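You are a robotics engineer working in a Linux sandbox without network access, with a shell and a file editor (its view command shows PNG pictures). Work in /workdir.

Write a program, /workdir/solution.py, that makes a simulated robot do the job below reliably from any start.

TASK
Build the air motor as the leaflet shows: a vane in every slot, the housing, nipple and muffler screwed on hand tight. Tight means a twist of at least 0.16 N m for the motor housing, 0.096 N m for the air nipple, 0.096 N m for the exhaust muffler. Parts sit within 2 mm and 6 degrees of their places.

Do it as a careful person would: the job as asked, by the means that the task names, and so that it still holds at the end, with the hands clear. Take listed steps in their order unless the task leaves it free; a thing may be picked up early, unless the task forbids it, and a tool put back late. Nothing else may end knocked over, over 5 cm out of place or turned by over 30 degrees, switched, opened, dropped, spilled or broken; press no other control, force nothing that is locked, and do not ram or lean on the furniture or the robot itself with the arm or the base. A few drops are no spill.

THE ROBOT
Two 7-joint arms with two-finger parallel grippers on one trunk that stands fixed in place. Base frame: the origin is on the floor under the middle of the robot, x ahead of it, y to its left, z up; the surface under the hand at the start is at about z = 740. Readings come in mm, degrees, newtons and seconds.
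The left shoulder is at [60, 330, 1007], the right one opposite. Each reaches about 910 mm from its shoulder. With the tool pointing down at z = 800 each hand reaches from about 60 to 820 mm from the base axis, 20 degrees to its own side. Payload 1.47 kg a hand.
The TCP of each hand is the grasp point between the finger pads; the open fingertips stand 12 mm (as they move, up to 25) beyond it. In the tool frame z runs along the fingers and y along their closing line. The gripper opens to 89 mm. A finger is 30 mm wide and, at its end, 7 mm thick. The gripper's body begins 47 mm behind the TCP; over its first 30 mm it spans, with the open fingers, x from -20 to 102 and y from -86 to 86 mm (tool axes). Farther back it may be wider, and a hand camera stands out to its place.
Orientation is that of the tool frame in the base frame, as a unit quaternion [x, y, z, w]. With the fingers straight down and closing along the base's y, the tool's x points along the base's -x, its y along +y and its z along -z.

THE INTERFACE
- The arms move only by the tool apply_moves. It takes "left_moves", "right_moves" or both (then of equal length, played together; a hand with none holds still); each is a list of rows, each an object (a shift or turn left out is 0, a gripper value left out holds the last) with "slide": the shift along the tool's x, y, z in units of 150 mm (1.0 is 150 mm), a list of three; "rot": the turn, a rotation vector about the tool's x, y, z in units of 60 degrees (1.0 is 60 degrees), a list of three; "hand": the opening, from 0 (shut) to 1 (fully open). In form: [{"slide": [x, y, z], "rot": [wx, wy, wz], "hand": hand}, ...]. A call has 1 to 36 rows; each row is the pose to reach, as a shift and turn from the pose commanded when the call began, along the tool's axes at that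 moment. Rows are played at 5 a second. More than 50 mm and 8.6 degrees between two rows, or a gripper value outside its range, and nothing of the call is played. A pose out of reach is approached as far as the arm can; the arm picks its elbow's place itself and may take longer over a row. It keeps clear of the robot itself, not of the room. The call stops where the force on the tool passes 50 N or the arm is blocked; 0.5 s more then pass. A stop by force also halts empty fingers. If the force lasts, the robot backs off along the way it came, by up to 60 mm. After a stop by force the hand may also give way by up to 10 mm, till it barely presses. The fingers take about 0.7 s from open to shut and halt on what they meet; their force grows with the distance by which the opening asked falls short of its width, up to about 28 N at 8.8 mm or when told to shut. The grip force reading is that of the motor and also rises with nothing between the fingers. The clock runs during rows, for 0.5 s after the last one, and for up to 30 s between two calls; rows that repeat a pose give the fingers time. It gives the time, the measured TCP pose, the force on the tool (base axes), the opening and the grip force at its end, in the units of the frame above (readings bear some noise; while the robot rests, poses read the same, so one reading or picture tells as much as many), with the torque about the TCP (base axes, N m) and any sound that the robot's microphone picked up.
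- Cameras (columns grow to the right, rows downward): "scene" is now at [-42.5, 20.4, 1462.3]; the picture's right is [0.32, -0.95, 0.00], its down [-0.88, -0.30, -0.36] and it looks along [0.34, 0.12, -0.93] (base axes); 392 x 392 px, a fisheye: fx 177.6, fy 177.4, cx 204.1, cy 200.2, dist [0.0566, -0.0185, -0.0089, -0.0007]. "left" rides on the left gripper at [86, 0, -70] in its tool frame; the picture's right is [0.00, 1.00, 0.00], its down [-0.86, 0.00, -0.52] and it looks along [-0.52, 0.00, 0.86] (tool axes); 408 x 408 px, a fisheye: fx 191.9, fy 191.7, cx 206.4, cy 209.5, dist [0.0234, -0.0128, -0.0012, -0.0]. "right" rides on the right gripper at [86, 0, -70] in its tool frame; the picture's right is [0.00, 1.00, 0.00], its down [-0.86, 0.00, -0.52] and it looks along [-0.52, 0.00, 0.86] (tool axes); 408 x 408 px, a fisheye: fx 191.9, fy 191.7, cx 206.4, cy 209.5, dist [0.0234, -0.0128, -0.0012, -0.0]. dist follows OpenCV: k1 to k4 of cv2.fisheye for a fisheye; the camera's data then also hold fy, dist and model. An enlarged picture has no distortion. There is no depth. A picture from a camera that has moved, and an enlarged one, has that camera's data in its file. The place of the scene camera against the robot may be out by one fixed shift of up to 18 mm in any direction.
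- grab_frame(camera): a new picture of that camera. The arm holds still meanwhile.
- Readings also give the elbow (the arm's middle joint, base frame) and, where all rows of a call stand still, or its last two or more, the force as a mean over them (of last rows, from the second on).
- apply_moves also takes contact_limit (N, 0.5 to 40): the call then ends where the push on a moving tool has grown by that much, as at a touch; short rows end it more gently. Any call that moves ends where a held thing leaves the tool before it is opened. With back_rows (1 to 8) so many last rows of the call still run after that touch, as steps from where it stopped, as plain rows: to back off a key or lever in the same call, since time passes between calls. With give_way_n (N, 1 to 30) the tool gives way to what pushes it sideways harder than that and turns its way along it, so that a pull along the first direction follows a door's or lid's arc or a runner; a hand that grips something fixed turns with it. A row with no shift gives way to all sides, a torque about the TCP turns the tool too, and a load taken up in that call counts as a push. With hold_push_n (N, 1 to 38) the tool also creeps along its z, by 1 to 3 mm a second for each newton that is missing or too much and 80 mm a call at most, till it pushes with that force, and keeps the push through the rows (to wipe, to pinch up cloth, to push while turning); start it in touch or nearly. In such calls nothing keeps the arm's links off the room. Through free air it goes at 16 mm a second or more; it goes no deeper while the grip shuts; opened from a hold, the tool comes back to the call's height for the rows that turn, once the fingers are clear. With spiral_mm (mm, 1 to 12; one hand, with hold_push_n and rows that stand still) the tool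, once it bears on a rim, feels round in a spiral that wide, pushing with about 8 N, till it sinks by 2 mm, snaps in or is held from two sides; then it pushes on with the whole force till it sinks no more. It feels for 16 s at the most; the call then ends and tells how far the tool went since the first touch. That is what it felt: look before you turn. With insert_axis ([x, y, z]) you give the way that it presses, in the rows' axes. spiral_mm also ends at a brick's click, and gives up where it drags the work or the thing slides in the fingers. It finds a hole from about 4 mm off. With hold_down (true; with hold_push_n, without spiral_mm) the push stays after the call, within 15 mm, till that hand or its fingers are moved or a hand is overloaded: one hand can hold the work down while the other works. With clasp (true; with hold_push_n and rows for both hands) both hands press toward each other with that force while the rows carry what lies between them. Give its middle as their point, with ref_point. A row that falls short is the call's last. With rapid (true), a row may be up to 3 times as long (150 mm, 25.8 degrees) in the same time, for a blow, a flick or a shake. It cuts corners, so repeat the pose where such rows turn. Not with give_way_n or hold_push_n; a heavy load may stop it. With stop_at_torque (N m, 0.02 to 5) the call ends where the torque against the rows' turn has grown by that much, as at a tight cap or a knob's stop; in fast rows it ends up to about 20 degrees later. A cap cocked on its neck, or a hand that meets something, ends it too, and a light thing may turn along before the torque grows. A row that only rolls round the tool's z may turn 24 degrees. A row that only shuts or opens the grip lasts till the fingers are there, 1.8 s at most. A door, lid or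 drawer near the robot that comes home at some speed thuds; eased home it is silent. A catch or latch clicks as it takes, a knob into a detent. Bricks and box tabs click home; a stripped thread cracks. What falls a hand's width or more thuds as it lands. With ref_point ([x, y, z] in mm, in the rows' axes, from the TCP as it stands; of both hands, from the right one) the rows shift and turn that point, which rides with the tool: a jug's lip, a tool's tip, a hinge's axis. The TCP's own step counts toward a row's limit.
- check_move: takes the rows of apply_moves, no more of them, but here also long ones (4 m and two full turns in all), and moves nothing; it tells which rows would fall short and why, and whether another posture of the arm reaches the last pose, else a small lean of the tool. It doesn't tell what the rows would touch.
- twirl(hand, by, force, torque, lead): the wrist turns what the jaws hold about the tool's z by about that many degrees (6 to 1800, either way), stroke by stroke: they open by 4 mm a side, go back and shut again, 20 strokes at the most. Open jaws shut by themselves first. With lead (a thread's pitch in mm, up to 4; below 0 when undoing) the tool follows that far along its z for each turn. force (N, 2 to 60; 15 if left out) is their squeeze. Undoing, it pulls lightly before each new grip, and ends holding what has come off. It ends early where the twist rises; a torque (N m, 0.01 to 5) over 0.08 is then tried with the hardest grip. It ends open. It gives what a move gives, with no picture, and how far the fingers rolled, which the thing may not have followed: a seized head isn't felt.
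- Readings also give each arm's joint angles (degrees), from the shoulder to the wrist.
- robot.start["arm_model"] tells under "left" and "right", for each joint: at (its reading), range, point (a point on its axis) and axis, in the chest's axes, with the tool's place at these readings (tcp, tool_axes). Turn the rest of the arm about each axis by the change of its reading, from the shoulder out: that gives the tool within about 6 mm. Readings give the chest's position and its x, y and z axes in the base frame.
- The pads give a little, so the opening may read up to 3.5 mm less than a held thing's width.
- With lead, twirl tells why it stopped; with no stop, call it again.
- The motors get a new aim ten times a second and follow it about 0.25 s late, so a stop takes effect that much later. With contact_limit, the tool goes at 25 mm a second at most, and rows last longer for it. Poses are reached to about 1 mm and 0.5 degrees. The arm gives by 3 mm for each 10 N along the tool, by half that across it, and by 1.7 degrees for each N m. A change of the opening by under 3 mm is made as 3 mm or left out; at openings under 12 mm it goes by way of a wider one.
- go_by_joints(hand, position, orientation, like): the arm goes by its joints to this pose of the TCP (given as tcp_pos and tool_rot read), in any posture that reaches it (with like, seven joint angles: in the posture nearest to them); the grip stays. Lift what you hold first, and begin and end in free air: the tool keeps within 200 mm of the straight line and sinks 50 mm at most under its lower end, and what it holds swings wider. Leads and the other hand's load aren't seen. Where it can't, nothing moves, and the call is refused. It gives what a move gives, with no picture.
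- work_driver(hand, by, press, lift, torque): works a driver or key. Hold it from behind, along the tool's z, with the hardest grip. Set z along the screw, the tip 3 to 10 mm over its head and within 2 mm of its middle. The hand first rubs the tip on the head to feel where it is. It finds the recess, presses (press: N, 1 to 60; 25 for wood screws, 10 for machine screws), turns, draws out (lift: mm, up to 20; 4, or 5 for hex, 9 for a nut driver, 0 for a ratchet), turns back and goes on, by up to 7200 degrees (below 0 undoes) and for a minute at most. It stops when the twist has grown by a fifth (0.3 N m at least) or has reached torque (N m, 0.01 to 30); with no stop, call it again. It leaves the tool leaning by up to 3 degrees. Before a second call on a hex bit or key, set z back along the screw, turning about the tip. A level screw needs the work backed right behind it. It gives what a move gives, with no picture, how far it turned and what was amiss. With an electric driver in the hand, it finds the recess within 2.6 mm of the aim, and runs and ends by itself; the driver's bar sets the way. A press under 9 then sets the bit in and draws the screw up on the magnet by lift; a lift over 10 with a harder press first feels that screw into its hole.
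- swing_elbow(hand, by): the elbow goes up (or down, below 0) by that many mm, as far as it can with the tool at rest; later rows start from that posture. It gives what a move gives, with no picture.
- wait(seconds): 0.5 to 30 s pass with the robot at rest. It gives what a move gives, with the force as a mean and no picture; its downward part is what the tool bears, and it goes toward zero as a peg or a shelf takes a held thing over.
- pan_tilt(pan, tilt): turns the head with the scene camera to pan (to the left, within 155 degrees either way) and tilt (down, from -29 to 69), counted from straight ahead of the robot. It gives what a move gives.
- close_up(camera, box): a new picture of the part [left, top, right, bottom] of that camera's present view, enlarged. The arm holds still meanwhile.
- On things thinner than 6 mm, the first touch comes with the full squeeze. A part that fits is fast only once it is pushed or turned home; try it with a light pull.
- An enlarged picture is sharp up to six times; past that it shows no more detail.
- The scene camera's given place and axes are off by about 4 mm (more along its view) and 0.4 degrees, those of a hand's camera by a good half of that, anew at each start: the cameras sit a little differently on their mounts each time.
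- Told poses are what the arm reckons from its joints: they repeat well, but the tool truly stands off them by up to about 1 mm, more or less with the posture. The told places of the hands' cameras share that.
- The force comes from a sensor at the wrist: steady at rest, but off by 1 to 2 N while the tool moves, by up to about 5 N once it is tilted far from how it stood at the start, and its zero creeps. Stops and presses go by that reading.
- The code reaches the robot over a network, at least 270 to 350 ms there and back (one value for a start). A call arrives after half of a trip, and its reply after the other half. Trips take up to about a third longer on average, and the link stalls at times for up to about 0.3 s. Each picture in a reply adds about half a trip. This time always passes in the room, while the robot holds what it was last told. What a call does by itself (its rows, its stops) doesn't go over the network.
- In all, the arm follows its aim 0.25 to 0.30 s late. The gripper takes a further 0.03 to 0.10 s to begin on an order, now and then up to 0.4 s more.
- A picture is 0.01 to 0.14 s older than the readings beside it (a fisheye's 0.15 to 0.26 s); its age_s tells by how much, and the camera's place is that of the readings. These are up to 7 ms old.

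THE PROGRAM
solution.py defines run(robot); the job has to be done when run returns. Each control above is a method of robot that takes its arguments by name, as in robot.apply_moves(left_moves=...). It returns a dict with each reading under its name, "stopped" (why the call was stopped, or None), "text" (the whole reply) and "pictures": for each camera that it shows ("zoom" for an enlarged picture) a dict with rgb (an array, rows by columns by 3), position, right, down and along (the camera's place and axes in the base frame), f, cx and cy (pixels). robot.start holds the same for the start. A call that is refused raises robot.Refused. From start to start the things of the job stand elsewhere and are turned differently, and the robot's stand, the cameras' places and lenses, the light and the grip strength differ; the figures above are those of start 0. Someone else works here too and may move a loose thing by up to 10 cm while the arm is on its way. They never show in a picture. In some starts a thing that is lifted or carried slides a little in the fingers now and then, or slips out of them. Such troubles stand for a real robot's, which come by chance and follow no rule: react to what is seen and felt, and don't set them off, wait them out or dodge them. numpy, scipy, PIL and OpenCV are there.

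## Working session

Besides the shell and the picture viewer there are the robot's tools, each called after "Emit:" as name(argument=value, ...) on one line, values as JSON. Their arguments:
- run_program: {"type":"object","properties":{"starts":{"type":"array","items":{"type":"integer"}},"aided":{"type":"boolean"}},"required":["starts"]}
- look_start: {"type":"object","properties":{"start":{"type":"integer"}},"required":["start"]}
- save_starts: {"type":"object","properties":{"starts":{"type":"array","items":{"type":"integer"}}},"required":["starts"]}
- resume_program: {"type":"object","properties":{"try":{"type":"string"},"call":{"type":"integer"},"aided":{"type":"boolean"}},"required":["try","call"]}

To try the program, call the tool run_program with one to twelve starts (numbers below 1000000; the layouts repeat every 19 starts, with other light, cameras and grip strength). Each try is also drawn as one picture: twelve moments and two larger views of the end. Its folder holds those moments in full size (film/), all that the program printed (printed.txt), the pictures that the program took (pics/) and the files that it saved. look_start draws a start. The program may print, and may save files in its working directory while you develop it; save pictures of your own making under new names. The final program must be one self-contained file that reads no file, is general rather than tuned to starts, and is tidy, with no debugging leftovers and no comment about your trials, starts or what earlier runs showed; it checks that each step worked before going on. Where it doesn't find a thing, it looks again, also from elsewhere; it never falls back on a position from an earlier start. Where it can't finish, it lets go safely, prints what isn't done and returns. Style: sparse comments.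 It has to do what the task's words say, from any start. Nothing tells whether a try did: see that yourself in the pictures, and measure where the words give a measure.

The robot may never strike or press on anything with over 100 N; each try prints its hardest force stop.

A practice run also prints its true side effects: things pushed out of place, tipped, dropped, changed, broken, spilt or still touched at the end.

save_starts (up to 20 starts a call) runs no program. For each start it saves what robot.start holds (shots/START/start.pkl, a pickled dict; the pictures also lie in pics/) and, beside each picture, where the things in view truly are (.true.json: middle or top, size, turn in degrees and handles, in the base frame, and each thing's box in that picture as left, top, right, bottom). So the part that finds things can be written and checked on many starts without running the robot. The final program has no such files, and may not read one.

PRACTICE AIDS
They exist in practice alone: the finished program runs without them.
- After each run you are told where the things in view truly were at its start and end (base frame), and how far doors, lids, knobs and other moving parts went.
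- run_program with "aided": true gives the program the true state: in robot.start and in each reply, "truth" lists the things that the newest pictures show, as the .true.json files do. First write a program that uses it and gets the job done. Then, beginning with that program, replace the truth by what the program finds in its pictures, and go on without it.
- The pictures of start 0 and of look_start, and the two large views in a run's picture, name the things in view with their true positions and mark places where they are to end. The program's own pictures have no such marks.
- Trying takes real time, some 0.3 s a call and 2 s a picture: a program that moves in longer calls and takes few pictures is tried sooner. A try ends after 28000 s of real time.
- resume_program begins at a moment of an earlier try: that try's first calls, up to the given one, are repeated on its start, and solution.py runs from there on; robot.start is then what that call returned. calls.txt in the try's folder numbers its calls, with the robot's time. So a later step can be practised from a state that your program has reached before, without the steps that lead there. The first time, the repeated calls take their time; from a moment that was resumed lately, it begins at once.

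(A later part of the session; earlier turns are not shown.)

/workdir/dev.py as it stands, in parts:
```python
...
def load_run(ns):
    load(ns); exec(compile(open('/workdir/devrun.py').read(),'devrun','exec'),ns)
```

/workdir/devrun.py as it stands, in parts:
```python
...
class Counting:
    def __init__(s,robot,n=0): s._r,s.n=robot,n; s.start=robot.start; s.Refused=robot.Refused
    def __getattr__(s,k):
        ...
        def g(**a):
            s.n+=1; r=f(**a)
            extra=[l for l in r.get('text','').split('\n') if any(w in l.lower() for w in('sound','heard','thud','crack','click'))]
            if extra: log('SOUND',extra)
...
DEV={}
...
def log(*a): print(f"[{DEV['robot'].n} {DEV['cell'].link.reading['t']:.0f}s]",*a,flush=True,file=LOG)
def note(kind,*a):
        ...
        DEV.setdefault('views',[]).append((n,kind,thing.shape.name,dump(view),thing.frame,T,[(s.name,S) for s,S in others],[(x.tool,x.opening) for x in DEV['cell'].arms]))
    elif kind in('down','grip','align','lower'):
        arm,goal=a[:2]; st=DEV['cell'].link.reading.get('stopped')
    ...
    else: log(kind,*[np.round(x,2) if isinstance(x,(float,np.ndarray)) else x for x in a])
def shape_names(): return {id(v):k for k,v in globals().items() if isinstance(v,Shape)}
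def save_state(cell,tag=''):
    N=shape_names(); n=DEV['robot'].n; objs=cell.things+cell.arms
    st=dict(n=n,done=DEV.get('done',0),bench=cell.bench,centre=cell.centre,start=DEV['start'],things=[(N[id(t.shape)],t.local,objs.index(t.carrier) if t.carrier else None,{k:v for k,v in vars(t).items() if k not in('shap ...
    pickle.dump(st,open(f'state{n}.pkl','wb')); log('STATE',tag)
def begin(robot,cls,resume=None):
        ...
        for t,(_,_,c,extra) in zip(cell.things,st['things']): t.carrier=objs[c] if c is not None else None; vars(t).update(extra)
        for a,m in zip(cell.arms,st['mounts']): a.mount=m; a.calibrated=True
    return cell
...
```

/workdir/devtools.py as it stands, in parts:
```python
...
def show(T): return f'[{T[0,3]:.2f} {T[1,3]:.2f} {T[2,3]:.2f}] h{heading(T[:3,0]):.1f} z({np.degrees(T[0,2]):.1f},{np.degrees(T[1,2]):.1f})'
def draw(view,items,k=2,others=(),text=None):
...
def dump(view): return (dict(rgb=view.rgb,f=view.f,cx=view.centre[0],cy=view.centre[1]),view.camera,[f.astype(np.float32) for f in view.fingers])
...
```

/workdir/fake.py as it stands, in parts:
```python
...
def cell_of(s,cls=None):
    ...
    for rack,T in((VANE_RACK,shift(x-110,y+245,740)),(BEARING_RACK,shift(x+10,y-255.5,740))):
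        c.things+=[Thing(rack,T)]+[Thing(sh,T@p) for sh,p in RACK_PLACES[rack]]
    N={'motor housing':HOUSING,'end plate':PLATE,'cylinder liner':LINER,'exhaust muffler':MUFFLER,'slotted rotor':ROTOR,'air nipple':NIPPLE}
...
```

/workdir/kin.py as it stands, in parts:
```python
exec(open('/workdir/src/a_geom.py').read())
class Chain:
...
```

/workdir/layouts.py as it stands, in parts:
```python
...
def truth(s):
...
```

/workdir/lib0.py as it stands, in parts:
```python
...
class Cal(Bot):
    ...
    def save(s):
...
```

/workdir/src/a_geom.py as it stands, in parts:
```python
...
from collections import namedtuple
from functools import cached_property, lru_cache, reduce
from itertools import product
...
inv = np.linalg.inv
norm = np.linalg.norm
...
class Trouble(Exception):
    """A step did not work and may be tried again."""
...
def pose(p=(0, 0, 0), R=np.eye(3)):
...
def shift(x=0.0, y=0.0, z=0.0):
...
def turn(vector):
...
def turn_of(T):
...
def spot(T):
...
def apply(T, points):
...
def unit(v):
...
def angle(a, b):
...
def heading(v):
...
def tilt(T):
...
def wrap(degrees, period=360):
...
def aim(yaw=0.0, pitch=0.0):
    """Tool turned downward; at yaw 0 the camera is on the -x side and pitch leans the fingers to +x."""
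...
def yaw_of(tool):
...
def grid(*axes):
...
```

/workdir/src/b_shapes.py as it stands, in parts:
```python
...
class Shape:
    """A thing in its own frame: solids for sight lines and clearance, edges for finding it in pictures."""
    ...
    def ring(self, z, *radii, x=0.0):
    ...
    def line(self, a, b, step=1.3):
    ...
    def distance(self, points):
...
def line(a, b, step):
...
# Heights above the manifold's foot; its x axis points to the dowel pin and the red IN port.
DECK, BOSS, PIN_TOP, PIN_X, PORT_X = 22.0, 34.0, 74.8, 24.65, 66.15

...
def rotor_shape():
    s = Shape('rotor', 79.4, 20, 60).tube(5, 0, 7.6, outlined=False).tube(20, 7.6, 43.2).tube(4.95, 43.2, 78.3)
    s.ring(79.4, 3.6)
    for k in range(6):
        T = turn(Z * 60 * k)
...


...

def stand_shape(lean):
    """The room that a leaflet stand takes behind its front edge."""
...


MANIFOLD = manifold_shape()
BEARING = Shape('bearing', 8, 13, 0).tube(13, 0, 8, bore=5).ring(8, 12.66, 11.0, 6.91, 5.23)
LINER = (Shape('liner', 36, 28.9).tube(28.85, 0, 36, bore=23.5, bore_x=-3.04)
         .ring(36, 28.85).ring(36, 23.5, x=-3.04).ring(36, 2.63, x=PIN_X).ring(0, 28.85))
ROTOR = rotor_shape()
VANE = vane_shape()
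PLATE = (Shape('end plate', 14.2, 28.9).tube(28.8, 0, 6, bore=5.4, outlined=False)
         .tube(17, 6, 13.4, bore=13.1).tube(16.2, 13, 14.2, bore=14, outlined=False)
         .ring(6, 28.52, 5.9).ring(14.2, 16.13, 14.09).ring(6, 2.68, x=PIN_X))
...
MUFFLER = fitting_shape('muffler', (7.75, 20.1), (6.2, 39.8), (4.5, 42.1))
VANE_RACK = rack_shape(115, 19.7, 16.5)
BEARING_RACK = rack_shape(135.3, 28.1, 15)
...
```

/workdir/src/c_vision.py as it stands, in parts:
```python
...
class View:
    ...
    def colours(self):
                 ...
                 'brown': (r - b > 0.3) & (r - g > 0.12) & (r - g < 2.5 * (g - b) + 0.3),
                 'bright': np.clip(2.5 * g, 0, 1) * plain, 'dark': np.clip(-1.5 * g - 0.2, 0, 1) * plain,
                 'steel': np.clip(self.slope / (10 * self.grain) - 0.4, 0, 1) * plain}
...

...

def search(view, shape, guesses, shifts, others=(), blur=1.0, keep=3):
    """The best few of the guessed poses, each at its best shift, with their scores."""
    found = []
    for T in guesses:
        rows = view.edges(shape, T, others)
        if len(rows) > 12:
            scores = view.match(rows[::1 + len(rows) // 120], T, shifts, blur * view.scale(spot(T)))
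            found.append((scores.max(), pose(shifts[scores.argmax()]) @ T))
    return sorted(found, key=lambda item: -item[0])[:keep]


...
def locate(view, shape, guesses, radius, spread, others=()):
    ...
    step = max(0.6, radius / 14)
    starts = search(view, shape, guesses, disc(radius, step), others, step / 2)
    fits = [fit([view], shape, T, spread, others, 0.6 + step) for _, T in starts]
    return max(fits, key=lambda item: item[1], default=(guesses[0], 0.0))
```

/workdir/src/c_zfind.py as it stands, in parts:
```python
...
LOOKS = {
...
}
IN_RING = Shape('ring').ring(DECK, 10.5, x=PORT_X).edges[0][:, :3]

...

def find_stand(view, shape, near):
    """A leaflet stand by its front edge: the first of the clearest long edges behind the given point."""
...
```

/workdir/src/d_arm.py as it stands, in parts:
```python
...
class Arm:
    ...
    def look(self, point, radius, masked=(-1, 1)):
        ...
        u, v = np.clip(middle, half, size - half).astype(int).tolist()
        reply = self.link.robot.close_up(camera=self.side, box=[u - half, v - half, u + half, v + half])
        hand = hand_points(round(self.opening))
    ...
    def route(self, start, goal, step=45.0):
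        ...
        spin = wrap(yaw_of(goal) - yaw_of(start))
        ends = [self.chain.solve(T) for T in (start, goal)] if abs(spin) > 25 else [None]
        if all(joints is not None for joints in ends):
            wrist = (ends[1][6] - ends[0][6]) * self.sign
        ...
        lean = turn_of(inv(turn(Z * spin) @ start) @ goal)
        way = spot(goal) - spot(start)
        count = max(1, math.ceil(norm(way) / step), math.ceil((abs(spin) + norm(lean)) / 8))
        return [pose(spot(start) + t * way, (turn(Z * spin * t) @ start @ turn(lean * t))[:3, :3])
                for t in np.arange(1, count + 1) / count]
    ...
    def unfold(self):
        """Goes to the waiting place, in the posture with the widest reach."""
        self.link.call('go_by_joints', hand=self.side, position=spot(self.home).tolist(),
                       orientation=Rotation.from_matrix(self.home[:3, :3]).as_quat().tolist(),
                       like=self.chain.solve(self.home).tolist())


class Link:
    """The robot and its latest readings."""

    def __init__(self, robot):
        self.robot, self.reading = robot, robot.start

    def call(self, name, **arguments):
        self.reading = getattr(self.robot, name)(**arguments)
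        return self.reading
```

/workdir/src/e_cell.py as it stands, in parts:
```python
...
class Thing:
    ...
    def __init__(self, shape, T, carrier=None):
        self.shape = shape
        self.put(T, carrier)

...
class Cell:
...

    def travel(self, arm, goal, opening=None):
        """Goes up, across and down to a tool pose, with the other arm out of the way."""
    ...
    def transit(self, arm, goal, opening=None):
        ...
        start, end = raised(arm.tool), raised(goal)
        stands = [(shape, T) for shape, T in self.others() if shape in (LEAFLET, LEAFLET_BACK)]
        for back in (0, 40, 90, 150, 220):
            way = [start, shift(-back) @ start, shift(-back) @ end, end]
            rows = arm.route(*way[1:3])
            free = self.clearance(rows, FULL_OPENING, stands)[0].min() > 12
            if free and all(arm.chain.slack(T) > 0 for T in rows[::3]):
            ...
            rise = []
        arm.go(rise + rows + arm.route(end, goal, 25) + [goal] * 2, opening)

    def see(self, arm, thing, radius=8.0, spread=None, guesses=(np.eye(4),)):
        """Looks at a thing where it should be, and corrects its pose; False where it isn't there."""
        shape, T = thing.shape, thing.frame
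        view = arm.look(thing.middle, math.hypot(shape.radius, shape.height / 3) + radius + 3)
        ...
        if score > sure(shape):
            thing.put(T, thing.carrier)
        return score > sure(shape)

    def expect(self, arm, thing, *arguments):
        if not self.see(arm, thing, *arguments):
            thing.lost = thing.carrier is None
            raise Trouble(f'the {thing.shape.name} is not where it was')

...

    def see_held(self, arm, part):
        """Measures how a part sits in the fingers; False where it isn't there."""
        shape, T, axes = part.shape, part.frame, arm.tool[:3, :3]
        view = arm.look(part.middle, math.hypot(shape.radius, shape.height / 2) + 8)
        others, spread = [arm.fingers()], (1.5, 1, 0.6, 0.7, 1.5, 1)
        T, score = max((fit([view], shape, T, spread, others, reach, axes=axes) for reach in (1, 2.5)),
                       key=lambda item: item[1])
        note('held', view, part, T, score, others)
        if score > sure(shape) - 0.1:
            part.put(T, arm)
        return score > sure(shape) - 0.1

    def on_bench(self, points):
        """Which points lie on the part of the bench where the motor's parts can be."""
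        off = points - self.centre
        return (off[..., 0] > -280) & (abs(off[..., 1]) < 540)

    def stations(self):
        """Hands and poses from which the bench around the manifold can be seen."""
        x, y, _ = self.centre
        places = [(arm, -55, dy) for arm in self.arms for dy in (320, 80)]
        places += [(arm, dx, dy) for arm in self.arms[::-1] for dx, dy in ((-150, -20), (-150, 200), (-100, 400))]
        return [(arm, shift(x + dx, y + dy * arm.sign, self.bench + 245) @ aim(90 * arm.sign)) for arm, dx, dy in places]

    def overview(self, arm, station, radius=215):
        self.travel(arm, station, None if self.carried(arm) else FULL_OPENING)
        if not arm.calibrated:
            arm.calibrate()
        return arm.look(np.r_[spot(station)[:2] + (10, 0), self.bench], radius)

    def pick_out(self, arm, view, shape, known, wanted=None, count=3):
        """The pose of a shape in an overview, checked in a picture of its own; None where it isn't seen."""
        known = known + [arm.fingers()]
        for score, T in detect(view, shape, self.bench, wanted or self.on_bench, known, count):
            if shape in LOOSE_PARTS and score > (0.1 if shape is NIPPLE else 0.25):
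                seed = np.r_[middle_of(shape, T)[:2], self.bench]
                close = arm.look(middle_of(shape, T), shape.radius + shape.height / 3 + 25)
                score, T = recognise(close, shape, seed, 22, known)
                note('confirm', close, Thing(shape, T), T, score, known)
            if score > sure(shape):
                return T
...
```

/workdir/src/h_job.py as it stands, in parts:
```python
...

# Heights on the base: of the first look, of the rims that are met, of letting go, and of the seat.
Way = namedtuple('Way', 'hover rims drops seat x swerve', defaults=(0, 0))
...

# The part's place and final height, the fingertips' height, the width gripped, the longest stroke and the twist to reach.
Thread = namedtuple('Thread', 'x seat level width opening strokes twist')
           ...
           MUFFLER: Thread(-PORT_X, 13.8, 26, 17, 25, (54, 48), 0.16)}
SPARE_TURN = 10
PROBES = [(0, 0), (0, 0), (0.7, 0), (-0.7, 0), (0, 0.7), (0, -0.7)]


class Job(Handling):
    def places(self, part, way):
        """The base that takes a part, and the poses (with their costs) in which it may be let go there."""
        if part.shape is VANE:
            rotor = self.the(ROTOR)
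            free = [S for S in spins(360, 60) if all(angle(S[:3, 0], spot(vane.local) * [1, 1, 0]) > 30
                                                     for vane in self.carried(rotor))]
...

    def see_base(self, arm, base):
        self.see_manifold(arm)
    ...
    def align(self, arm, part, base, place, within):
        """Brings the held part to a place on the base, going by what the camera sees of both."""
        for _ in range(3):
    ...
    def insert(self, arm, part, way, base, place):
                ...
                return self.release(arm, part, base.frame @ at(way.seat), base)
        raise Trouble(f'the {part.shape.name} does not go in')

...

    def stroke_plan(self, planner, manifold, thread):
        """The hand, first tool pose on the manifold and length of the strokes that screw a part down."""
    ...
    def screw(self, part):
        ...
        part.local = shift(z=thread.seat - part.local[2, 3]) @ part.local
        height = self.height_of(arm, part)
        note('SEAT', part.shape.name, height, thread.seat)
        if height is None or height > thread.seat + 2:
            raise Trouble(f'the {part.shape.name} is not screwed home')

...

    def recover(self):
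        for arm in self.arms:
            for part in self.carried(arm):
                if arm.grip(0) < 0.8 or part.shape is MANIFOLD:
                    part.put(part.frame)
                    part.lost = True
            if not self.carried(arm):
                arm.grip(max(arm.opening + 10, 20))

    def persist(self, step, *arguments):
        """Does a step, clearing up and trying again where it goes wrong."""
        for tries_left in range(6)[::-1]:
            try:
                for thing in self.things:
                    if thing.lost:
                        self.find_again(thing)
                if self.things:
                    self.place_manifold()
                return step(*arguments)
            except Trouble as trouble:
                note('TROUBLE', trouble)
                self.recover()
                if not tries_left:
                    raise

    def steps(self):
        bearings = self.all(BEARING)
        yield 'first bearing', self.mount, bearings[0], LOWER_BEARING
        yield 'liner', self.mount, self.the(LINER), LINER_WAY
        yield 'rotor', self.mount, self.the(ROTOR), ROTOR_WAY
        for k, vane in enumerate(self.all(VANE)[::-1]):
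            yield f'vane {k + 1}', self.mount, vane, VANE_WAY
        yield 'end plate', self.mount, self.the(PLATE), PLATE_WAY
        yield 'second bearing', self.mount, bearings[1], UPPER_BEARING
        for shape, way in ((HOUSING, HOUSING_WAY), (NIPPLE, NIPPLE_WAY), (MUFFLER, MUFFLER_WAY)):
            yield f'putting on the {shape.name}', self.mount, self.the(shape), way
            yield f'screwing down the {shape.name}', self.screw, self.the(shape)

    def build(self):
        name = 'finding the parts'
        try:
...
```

```bash
cd /workdir && mkdir -p old/src_b && cp src/*.py old/src_b/ && python3 - <<'E'
import re
def sub(f,a,b,n=1):
    s=open(f).read(); assert s.count(a)>=1,(f,a); open(f,'w').write(s.replace(a,b) if n==0 else s.replace(a,b,n))
f='src/c_vision.py'
sub(f,'''def search(view, shape, guesses, shifts, others=(), blur=1.0, keep=3):
    """The best few of the guessed poses, each at its best shift, with their scores."""
    found = []
    for T in guesses:
        rows = view.edges(shape, T, others)
        if len(rows) > 12:
            scores = view.match(rows[::1 + len(rows) // 120], T, shifts, blur * view.scale(spot(T)))
            found.append((scores.max(), pose(shifts[scores.argmax()]) @ T))
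    return sorted(found, key=lambda item: -item[0])[:keep]
''','''def search(views, shape, guesses, shifts, others=(), blur=1.0, keep=3):
    """The best few of the guessed poses, each at its best shift."""
    found = []
    for T in guesses:
        seen = [(view, view.edges(shape, T, others)) for view in views]
        scores = [view.match(rows[::1 + len(rows) // 120], T, shifts, blur * view.scale(spot(T)))
                  for view, rows in seen if len(rows) > 12]
        if scores:
            found.append((sum(scores).max(), pose(shifts[sum(scores).argmax()]) @ T))
    return [T for _, T in sorted(found, key=lambda item: -item[0])[:keep]]
''')
sub(f,'''    starts = search(view, shape, guesses, disc(radius, step), others, step / 2)
    fits = [fit([view], shape, T, spread, others, 0.6 + step) for _, T in starts]
    return max(fits, key=lambda item: item[1], default=(guesses[0], 0.0))
''','''    starts = search([view], shape, guesses, disc(radius, step), others, step / 2)
    return best_fit([fit([view], shape, T, spread, others, 0.6 + step) for T in starts] + [(guesses[0], 0.0)])
''')
sub(f,'''def search(views''','''def best_fit(fits):
    return max(fits, key=lambda item: item[1])


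def search(views''')
sub(f,'''                 'bright':''','''                 'umber': (r - b > 0.3) & (r - g > 0.12) & (g < -0.75),
                 'bright':''')
f='src/d_arm.py'
sub(f,'''        ends = [self.chain.solve(T) for T in (start, goal)] if abs(spin) > 25 else [None]
''','''        way = spot(goal) - spot(start)
        ends = [self.chain.solve(T) for T in (start, goal)] if abs(spin) > 25 or norm(way[:2]) > 60 else [None]
''')
sub(f,'''        way = spot(goal) - spot(start)
        count =''','''        count =''')
sub(f,'''        self.link.call('go_by_joints', hand=self.side, position=spot(self.home).tolist(),
                       orientation=Rotation.from_matrix(self.home[:3, :3]).as_quat().tolist(),
                       like=self.chain.solve(self.home).tolist())
''','''        self.link.call('go_by_joints', hand=self.side, position=spot(self.home).tolist(),
                       orientation=Rotation.from_matrix(self.home[:3, :3]).as_quat().tolist(),
                       like=self.chain.solve(self.home).tolist())

    def withdraw(self):
        """Goes up and back to the waiting place without turning, from any posture, and unfolds there."""
        for mask in (Z, np.ones(3)):
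            way = (spot(self.home) - spot(self.tool)) * mask
            self.play([pose(way * t) @ self.tool for t in np.linspace(0, 1, 2 + int(norm(way) / 30))[1:]])
        self.unfold()

    def is_at(self, goal):
        return norm(spot(self.tool) - spot(goal)) < 6 and norm(turn_of(inv(self.tool) @ goal)) < 4
''')
sub(f,'''        self.reading = getattr(self.robot, name)(**arguments)
        return self.reading
''','''        self.reading = self.ask(name, **arguments)
        return self.reading

    def ask(self, name, **arguments):
        try:
            return getattr(self.robot, name)(**arguments)
        except self.robot.Refused as refusal:
            raise Trouble(f'the robot refused: {refusal}') from refusal
''')
sub(f,"self.link.robot.close_up(camera=self.side, box=","self.link.ask('close_up', camera=self.side, box=")
f='src/b_shapes.py'
sub(f,'''    s.ring(79.4, 3.6)
''','''    s.ring(79.4, 3.6).ring(7.6, 19.7)
''')
sub(f,".ring(8, 12.66, 11.0, 6.91, 5.23)",".ring(8, 12.66, 11.0, 6.91, 5.23).ring(0, 12.66, 11.0, 6.91, 5.23)")
sub(f,'''VANE_RACK = rack''','''SLOT = Shape('slot', 16.5, 20, 180)
VANE_RACK = rack''')
E
grep -n "BEARING =" src/b_shapes.py; ls runs | tail -12; ls runs/020_start21 | head -50; tail -20 runs/020_start21/log.txt
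```

```text
132:BEARING = Shape('bearing', 8, 13, 0).tube(13, 0, 8, bore=5).ring(8, 12.66, 11.0, 6.91, 5.23).ring(0, 12.66, 11.0, 6.91, 5.23)
017_start8
018_start8
019_start8
020_start19
020_start20
020_start21
020_start22
020_start23
020_start24
020_start25
020_start26
021_start24
calls.txt
film
film.png
log.txt
o011.jpg
o012.jpg
o013.jpg
o014.jpg
o015.jpg
o016.jpg
o020.jpg
o021.jpg
o022.jpg
o029.jpg
o032.jpg
o044.jpg
o045.jpg
o048.jpg
o049.jpg
o057.jpg
o058.jpg
o062.jpg
o070.jpg
o071.jpg
o074.jpg
o075.jpg
o083.jpg
o084.jpg
o087.jpg
o096.jpg
o097.jpg
o100.jpg
o101.jpg
o106.jpg
o110.jpg
o111.jpg
o114.jpg
o126.jpg
o127.jpg
o128.jpg
o131.jpg
o132.jpg
o133.jpg
o141.jpg
o142.jpg
o143.jpg
o146.jpg
o153.jpg
o154.jpg
o155.jpg
[284 449s] TROUBLE the left arm stopped on its way: stopped in row 10 (left hand): the held thing left the tool; the commanded pose is now the measured one
Traceback (most recent call last):
  File "solution.py", line 5, in run
    try: c.build()
         ~~~~~~~^^
  File "/workdir/src/h_job.py", line 231, in build
    self.persist(*step)
    ~~~~~~~~~~~~^^^^^^^
  File "/workdir/src/h_job.py", line 201, in persist
    self.find_again(thing)
    ~~~~~~~~~~~~~~~^^^^^^^
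  File "/workdir/src/e_cell.py", line 209, in find_again
    T = self.pick_out(arm, view, thing.shape, self.others(thing, *self.carried(thing)))
  File "/workdir/src/e_cell.py", line 148, in pick_out
    for score, T in detect(view, shape, self.bench, wanted or self.on_bench, known, count):
                    ~~~~~~^^^^^^^^^^^^^^^^^^^^^^^^^^^^^^^^^^^^^^^^^^^^^^^^^^^^^^^^^^^^^^^^
  File "/workdir/src/c_zfind.py", line 80, in detect
    colour, level, size, _ = LOOKS[shape]
                             ~~~~~^^^^^^^
KeyError: <<run_path>.Shape object at 0x7f5daa3a9a70>
```

```bash
cd /workdir && sed -i 's/\.ring(8, 12.66, 11.0, 6.91, 5.23)\.ring(0, 12.66, 11.0, 6.91, 5.23)/.ring(8, 12.66, 11.0, 6.91, 5.23)/' src/b_shapes.py && grep -h "see vane\|=====" runs/020_start21/log.txt runs/020_start2[35]/log.txt | cut -c1-110 | head -40; ls runs/020_start21/pics | wc -l; ls runs/020_start21/pics | tail -8
```

```text
[29 46s] ===== 0 first bearing
[58 96s] ===== 1 liner
[84 143s] ===== 2 rotor
[111 184s] ===== 3 vane 1
[114 192s] see vane 0.90 [510.17 314.41 743.90] h0.3 z(-0.2,0.1) d [-0.42 88.92  3.92] r [-0.1 -0.2  0.2]
[143 232s] see vane 0.82 [606.91 -28.62 776.37] h-150.7 z(-0.3,-0.1) d [-15.77  -0.35   9.79] r [ 0.2 -0.2 -0.
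[143 232s] ===== 4 vane 2
[146 243s] see vane 0.92 [510.28 278.31 743.89] h0.4 z(-0.3,-0.0) d [-0.39 52.81  3.91] r [ 0.  -0.3  0.2]
[170 275s] see vane 0.99 [620.87 -6.41 774.78] h90.4 z(0.0,0.2) d [ 7.72 12.45  8.05] r [-0.   0.1  0.3]
[170 275s] ===== 5 vane 3
[173 284s] see vane 0.91 [509.87 242.63 743.89] h0.0 z(-0.2,0.1) d [-0.88 17.14  3.9 ] r [-0.  -0.2 -0.1]
[214 335s] see vane 0.85 [620.14 -35.13 775.46] h-89.2 z(-0.1,-0.2) d [ -7.56 -13.41   9.2 ] r [ 0.3 -0.1  0.8
[214 335s] ===== 6 vane 4
[217 344s] see vane 0.91 [510.19 206.26 743.89] h0.5 z(-0.3,0.1) d [ -0.64 -19.24   3.9 ] r [-0.1 -0.3  0.3]
[242 376s] see vane 0.88 [632.22 -27.80 773.41] h-28.7 z(-0.0,-0.0) d [  7.34 -13.24   7.12] r [ 0.1 -0.1  1.3
[242 376s] ===== 7 vane 5
[246 390s] see vane 0.91 [510.45 170.65 743.92] h-0.0 z(-0.1,0.0) d [ -0.47 -54.84   3.93] r [-0.  -0.1 -0.2]
[275 427s] see vane 0.86 [606.94 -12.88 776.70] h-29.9 z(-0.4,0.3) d [-7.64 13.78  9.88] r [-0.1 -0.3 -0.7]
[275 427s] ===== 8 vane 6
[279 439s] see vane 0.91 [509.98 134.79 743.89] h-0.0 z(0.3,-0.2) d [ -1.01 -90.71   3.89] r [ 0.2  0.3 -0.2]
[35 68s] ===== 0 first bearing
[63 114s] ===== 1 liner
[109 183s] ===== 2 rotor
[136 229s] ===== 3 vane 1
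[139 239s] see vane 0.91 [459.79 464.99 743.89] h-0.0 z(0.3,-0.0) d [-1.31 90.11  3.91] r [ 0.   0.3 -0. ]
[164 274s] see vane 0.59 [556.38 129.61 774.22] h-0.1 z(0.1,0.3) d [14.41  0.3   7.72] r [-0.2 -0.   0.2]
[164 274s] ===== 4 vane 2
[167 283s] see vane 0.92 [460.37 428.56 743.90] h0.1 z(0.2,0.1) d [-0.72 53.69  3.91] r [-0.1  0.2  0.1]
[27 46s] ===== 0 first bearing
[51 92s] ===== 1 liner
[87 154s] ===== 2 rotor
200
313_zoom.json
313_zoom.png
314_zoom.json
314_zoom.png
319_zoom.json
319_zoom.png
330_zoom.json
330_zoom.png
```

```bash
cd /workdir && cat mont.py; python3 mont.py cols=3 size=520 runs/020_start21/o146.jpg runs/020_start21/o217.jpg runs/020_start21/o279.jpg runs/020_start21/o143.jpg runs/020_start21/o275.jpg runs/020_start21/film/$(ls runs/020_start21/film | tail -1)
```

```text
import sys
from PIL import Image, ImageDraw
def mont(files,out='/workdir/pics/v.png',cols=4,size=408,rot=0):
    rows=(len(files)+cols-1)//cols
    W=Image.new('RGB',(size*cols,size*rows))
    for i,f in enumerate(files):
        im=(Image.open(f) if isinstance(f,str) else Image.fromarray(f)).convert('RGB').rotate(rot)
        k=size/max(im.size); im=im.resize((int(im.size[0]*k),int(im.size[1]*k)),Image.LANCZOS)
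        if isinstance(f,str): ImageDraw.Draw(im).text((2,2),f.split('/')[-1],fill=(255,255,0))
        W.paste(im,(size*(i%cols),size*(i//cols)))
    W.save(out)
if __name__=='__main__':
    a=sys.argv[1:]; kw={}
    while '=' in a[0]:
        k,v=a.pop(0).split('='); kw[k]=v if k=='out' else int(v)
    mont(a,**kw)
```

View /workdir/pics/v.png

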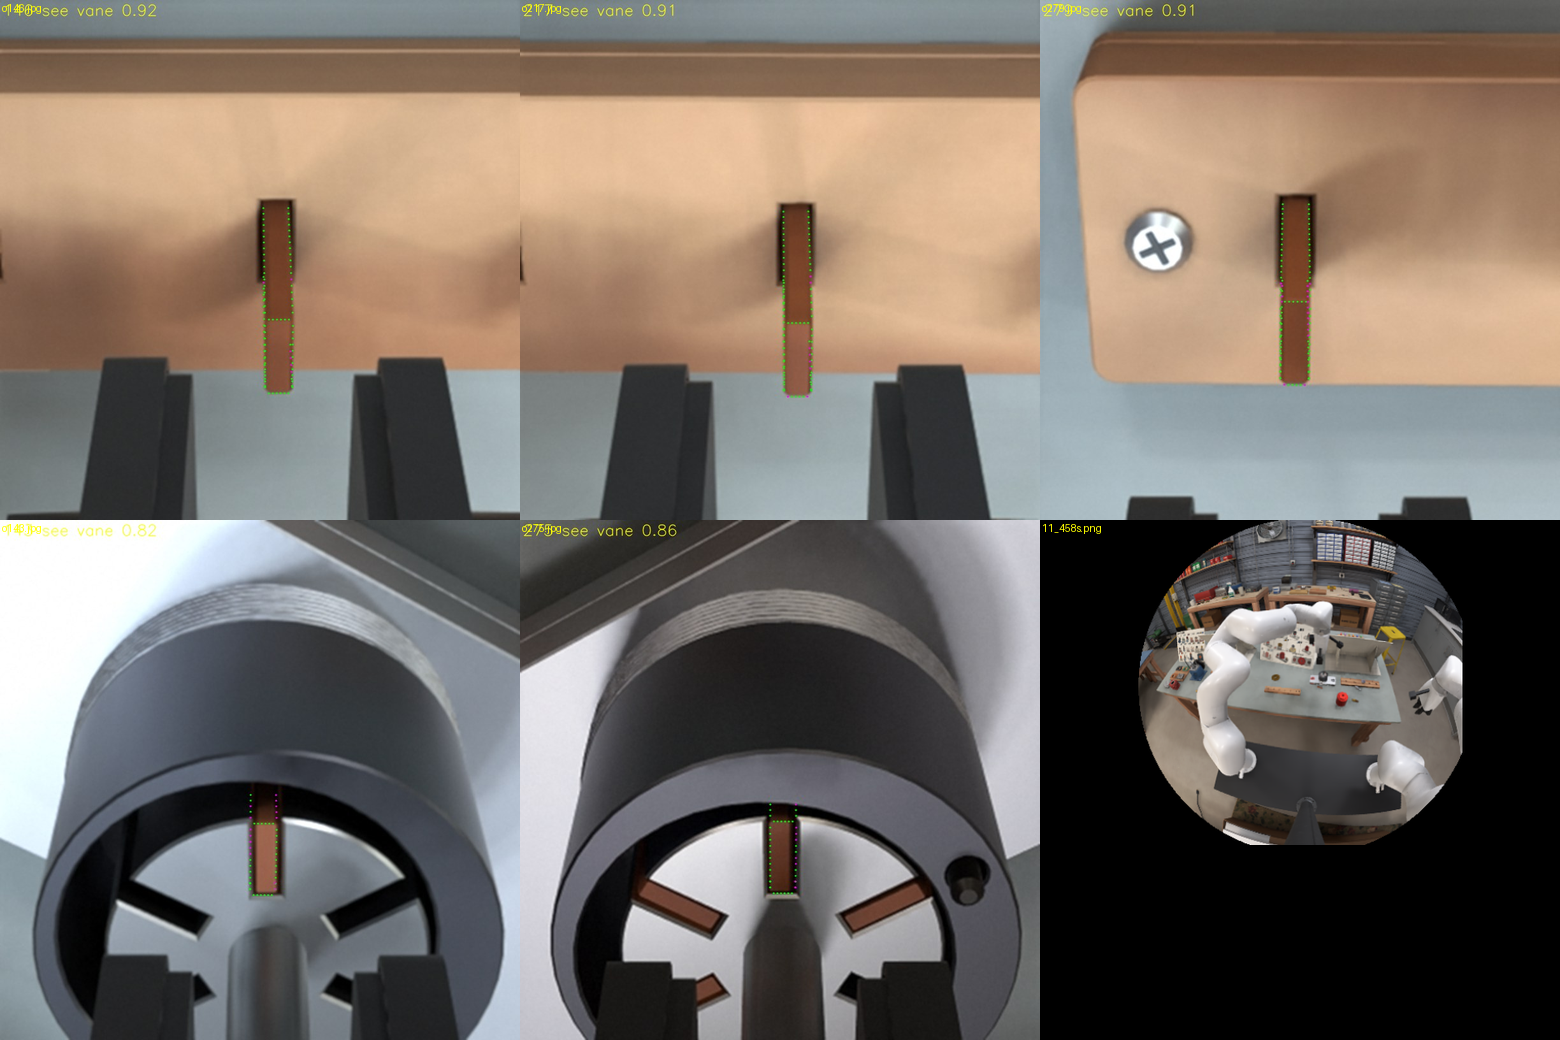

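```bash
cd /workdir && python3 - <<'E'
def sub(f,a,b,n=1):
    s=open(f).read(); assert s.count(a)>=1,(f,a); open(f,'w').write(s.replace(a,b) if n==0 else s.replace(a,b,n))
f='src/b_shapes.py'
sub(f,"SLOT = Shape('slot', 16.5, 20, 180)\n","SLOT = slot_shape()\n")
sub(f,'''def stand_shape''','''def slot_shape():
    s = Shape('rack slot', 16.5, 20, 180)
    for k in (-1, 1):
        s.line((-5.5, 2.1 * k, 16.5), (5.5, 2.1 * k, 16.5), 0.5).line((5.5 * k, -2.1, 16.5), (5.5 * k, 2.1, 16.5), 0.4)
    return s


def stand_shape''')

f='src/c_zfind.py'
s=open(f).read()
a=s.index("IN_RING ="); b=s.index("def find_stand")
s=s[:a].rstrip()[:-1]+'''    VANE: ('umber', 2, 10, []),
}
# The further poses in which a part may be after a fall.
FALLEN = {
    HOUSING: resting(HOUSING, 90, 32.35, (0, 30), 10),
    PLATE: resting(PLATE, 90, 28.8, step=10),
    LINER: resting(LINER, 90, 28.85, (0, 90, 180, 270), 12),
    ROTOR: resting(ROTOR, 90, 20, (0, 30), 10),
    MUFFLER: spins(60, 15),
    NIPPLE: spins(60, 15),
    BEARING: resting(BEARING, 90, 13, step=12) + resting(BEARING, 30, 10, step=30),
    VANE: resting(VANE, 90, 1.5)[:24] + resting(VANE, 90, 5, (90,))[:24] + resting(VANE, 60, 10, step=15) + spins(180, 15),
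}
IN_RING = Shape('ring').ring(DECK, 10.5, x=PORT_X).edges[0][:, :3]
ANY_POSE = (9, 9, 9, 15, 15, 15)


def middle_of(shape, T):
    return apply(T, Z * shape.height / 2)


def sure(shape):
    """The score from which a fit is believed; the nipple is nearly as grey as the bench."""
    return 0.36 if shape is NIPPLE else 0.45


def leeway(T):
    """How far a thing that rests on the bench may differ from a pose that was tried."""
    return (9, 9, 0.15, 0.2, 0.2, 15) if tilt(T) < 5 else (9, 9, 0.7, 3, 3, 15)


def find_hole(view, shape, T):
    """Turns a liner or end plate to where the picture shows its dowel hole."""
    level = 36 if shape is LINER else 6
    hole = Shape('hole').ring(level, 2.65, x=PIN_X).edges[0]
    return max((T @ S for S in spins(360, 2)), key=lambda S: view.match(hole, S, blur=view.scale(spot(S)) * 0.3)[0])


def patches(view, shape, bench, wanted, known, count):
    """The most telling patches of a shape's colour and size that the known things don't account for."""
    colour, level, size, _ = LOOKS[shape]
    span = np.arange(-400, 400, 2.0)
    cells = view.on_level(np.full(2, view.size / 2), bench + level) + grid(span, span, [0]).reshape(len(span), -1, 3)
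    pixels = view.project(cells)
    mask = sample(view.colours[colour] * view.past_fingers, pixels) * view.shows(pixels) * wanted(cells)
    mask[mask > 0] *= view.unhidden(view.on_level(pixels[mask > 0], bench), known, 3)
    patch = cv2.GaussianBlur(mask, (0, 0), size / 3.3) - cv2.GaussianBlur(mask, (0, 0), size / 1.6)
    peaks = (patch == cv2.dilate(patch, np.ones((size // 2 * 2 + 1,) * 2))) & (patch > 0.02)
    return pixels[peaks][np.argsort(-patch[peaks])[:count]]


def footing(view, pixel, shape, bench, known):
    """Where a shape that shows at a pixel rests, be it on the bench or on one of the known things."""
    points = np.array([view.on_level(pixel, bench + z) for z in range(LOOKS[shape][1], 130, 2)])
    return points[view.unhidden(points, known).argmax()] - Z * LOOKS[shape][1]


def credit(view, shape, T, known):
    """1 for a pose in plain sight, less where known things hide most of it and 0 where one stands in its place."""
    points = apply(T, view.edges(shape, T)[:, :3])
    if not len(points) or any(other.distance(apply(inv(S), middle_of(shape, T))) < 0 for other, S in known):
        return 0.0
    return min(1.0, view.unhidden(points, known).mean() / 0.6)


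def recognise(views, shape, seed, radius, known, poses, depth=0):
    """Pose and score of the shape within radius of a seed point, and within depth of its level."""
    view = views[0]
    step = float(np.clip(max(2.2 / view.scale(seed), radius / (10 if depth else 16)), 1, 4))
    shifts = np.vstack([disc(radius, step) + Z * z for z in np.linspace(-depth, depth, 1 + int(depth / step))])
    found = [(pose(seed), 0.0)]
    for T in search(views, shape, [pose(seed) @ T for T in poses], shifts, (), step / 2, 6):
        spread = ANY_POSE if depth else leeway(T)
        if shape in (LINER, PLATE) and tilt(T) < 45:
            T = find_hole(view, shape, fit(views, shape, T, spread, known, 0.6 + step)[0])
        T, score = fit(views, shape, T, spread, known, 0.6 + step)
        if shape is MANIFOLD:
            T = max((T, T @ turn(Z * 180)), key=lambda S: view.share('red', apply(S, IN_RING)))
        found.append((T, score * credit(view, shape, T, known)))
    return best_fit(found)


'''+s[b:]
open(f,'w').write(s)

f='src/e_cell.py'
s=open(f).read()
s=s.replace('''        arm.go(rise + rows + arm.route(end, goal, 25) + [goal] * 2, opening)
''','''        arm.go(rise + rows + arm.route(end, goal, 25) + [goal] * 2, opening)
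        if not arm.is_at(goal):
            arm.withdraw()
            raise Trouble(f'the {arm.side} arm fell short of its aim')
''')
s=s.replace('''        stands = [(shape, T) for shape, T in self.others() if shape in (LEAFLET, LEAFLET_BACK)]
        for back''','''        for back''').replace("self.clearance(rows, FULL_OPENING, stands)[0].min() > 12","self.clear_of_stands(rows)")
s=s.replace('''    def travel(self''','''    def clear_of_stands(self, tools):
        stands = [(shape, T) for shape, T in self.others() if shape in (LEAFLET, LEAFLET_BACK)]
        return self.clearance(tools, FULL_OPENING, stands)[0].min() > 12

    def travel(self''')
s=s.replace("            thing.lost = thing.carrier is None\n","            thing.lost = True\n")
a=s.index("    def see_held")
s=s[:a]+'''    def see_held(self, arm, part):
        """Measures how a part sits in the fingers; False where it isn't there."""
        shape, T, axes = part.shape, part.frame, arm.tool[:3, :3]
        view = arm.look(part.middle, math.hypot(shape.radius, shape.height / 2) + 10)
        others = [arm.fingers()]
        T, score = best_fit(fit([view], shape, T, (1.5, 1, 0.6, 0.7, 1.5, 1), others, reach, axes=axes) for reach in (1, 2.5))
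        if shape is not VANE or abs(part.local[1, 1]) < 0.7:
            slid = [arm.tool @ shift(z=z) @ turn(Y * a) @ part.local for z, a in product((0, 2.5), (-4, 0, 4))]
            other, better = best_fit(fit([view], shape, S, (1, 1, 1.5, 0.7, 4, 2), others, 2, axes=axes) for S in slid)
            note('slid', score, better)
            if better > score + 0.04:
                T, score = other, better
        note('held', view, part, T, score, others)
        if score > sure(shape) - 0.1:
            part.put(T, arm)
        return score > sure(shape) - 0.1


# ---------------------------------------------------------------- looking for things

class Survey(Cell):
    def on_bench(self, points):
        """Which points lie on the part of the bench where the motor's parts can be."""
        off = points - self.centre
        return (abs(off[..., 0]) < 262) & (abs(off[..., 1]) < 500)

    def stations(self):
        """Hands and poses from which the bench around the manifold can be seen."""
        x, y, _ = self.centre
        places = [(arm, -55, dy) for arm in self.arms[::-1] for dy in (320, 80)]
        places += [(arm, dx, dy) for arm in self.arms for dx, dy in ((-150, -20), (-150, 200), (-100, 400))]
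        return [(arm, shift(x + dx, y + dy * arm.sign, self.bench + 245) @ aim(90 * arm.sign)) for arm, dx, dy in places]

    def viewpoints(self, point, offsets, height):
        """The handier arm and the poses in which its camera, at the given offsets, has a free sight of a point."""
        found = []
        for arm in sorted(self.arms, key=lambda arm: arm.stretch(pose(point) @ aim()) + 900 * len(self.carried(arm))):
            eyes = [np.r_[point[:2] + offset, self.bench + height] for offset in offsets]
            tools = [pose(eye) @ aim(90 * arm.sign) @ pose(-spot(arm.mount)) for eye in eyes
                     if self.room(np.linspace(point, eye, 40)[2:], self.others()).min() > 0]
            found.append((arm, [T for T in tools if arm.chain.slack(T) > 6 and self.clear_of_stands([T])]))
        return max(found, key=lambda item: min(len(item[1]), 3))

    def overview(self, arm, station, radius=215):
        self.travel(arm, station, None if self.carried(arm) else FULL_OPENING)
        if not arm.calibrated:
            arm.calibrate()
        return arm.look(np.r_[spot(station)[:2] + (10, 0), self.bench], radius)

    def inspect(self, shape, seed, poses, known):
        """Pose and score of a shape near a seed point, from close pictures out of three directions."""
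        middle = np.mean([middle_of(shape, pose(seed) @ T) for T in poses], 0)
        arm, tools = self.viewpoints(middle, grid((60, 0, -60, -120), (-60, 0, 60)), 215)
        tools.sort(key=lambda T: norm(spot(T @ arm.mount) - middle))
        views = []
        for _ in tools[:3]:
            tool = max(tools, key=lambda T: min([norm(spot(T @ arm.mount) - spot(view.camera)) for view in views] + [115]))
            self.travel(arm, tool, None if self.carried(arm) else FULL_OPENING)
            views.append(arm.look(middle, shape.radius + shape.height / 3 + 25))
        if len(views) < 2:
            return pose(seed), 0.0
        T, score = recognise(views, shape, seed, 14 + shape.radius / 5, known, poses, 12)
        note('inspect', views, Thing(shape, pose(seed)), T, score, known)
        return T, score

    def pick_out(self, arm, view, shape, known, wanted=None, count=3):
        """The pose of a shape that rests on the bench in an overview; None where it isn't seen."""
        station, poses, beside = arm.tool, LOOKS[shape][3], known + [arm.fingers()]
        for pixel in patches(view, shape, self.bench, wanted or self.on_bench, beside, count):
            seed = footing(view, pixel, shape, self.bench, ())
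            T, score = recognise([view], shape, seed, 6 + 0.7 * min(shape.radius, 90), beside, poses)
            if shape in LOOSE_PARTS and score > (0.1 if shape is NIPPLE else 0.25):
                close = arm.look(middle_of(shape, T), shape.radius + shape.height / 3 + 25)
                T, score = recognise([close], shape, np.r_[middle_of(shape, T)[:2], self.bench], 22, beside, poses)
                note('confirm', close, Thing(shape, T), T, score, beside)
                if sure(shape) - 0.05 < score < sure(shape) + 0.12:
                    T, score = self.inspect(shape, np.r_[middle_of(shape, T)[:2], self.bench], poses, known)
                    if score <= sure(shape):
                        self.travel(arm, station)
            if score > sure(shape):
                return T
        return None

    def find_manifold(self, known=()):
        def ahead(points):
            return (abs(points[..., 0] - 620) < 260) & (abs(points[..., 1]) < 330)

        left, right = self.arms
        for arm, x, y in ((left, 520, -30), (right, 520, 60), (left, 480, 150), (right, 480, -150)):
            view = self.overview(arm, shift(x, y, self.bench + 320) @ aim(90 * arm.sign), 300)
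            T = self.pick_out(arm, view, MANIFOLD, list(known), ahead, 6)
            if T is not None:
                return T
        raise Trouble('the manifold is not to be seen')

    def find_furniture(self, arm):
        """Enters the rack and the leaflet stand on an arm's side, and the parts that the rack holds."""
        rack, stand = (VANE_RACK, LEAFLET) if arm.sign > 0 else (BEARING_RACK, LEAFLET_BACK)
        beside = self.centre + Y * 240 * arm.sign
        for station in [T for other, T in self.stations() if other is arm]:
            view = self.overview(arm, station)
            score, T = find_stand(view, stand, beside + X * 50)
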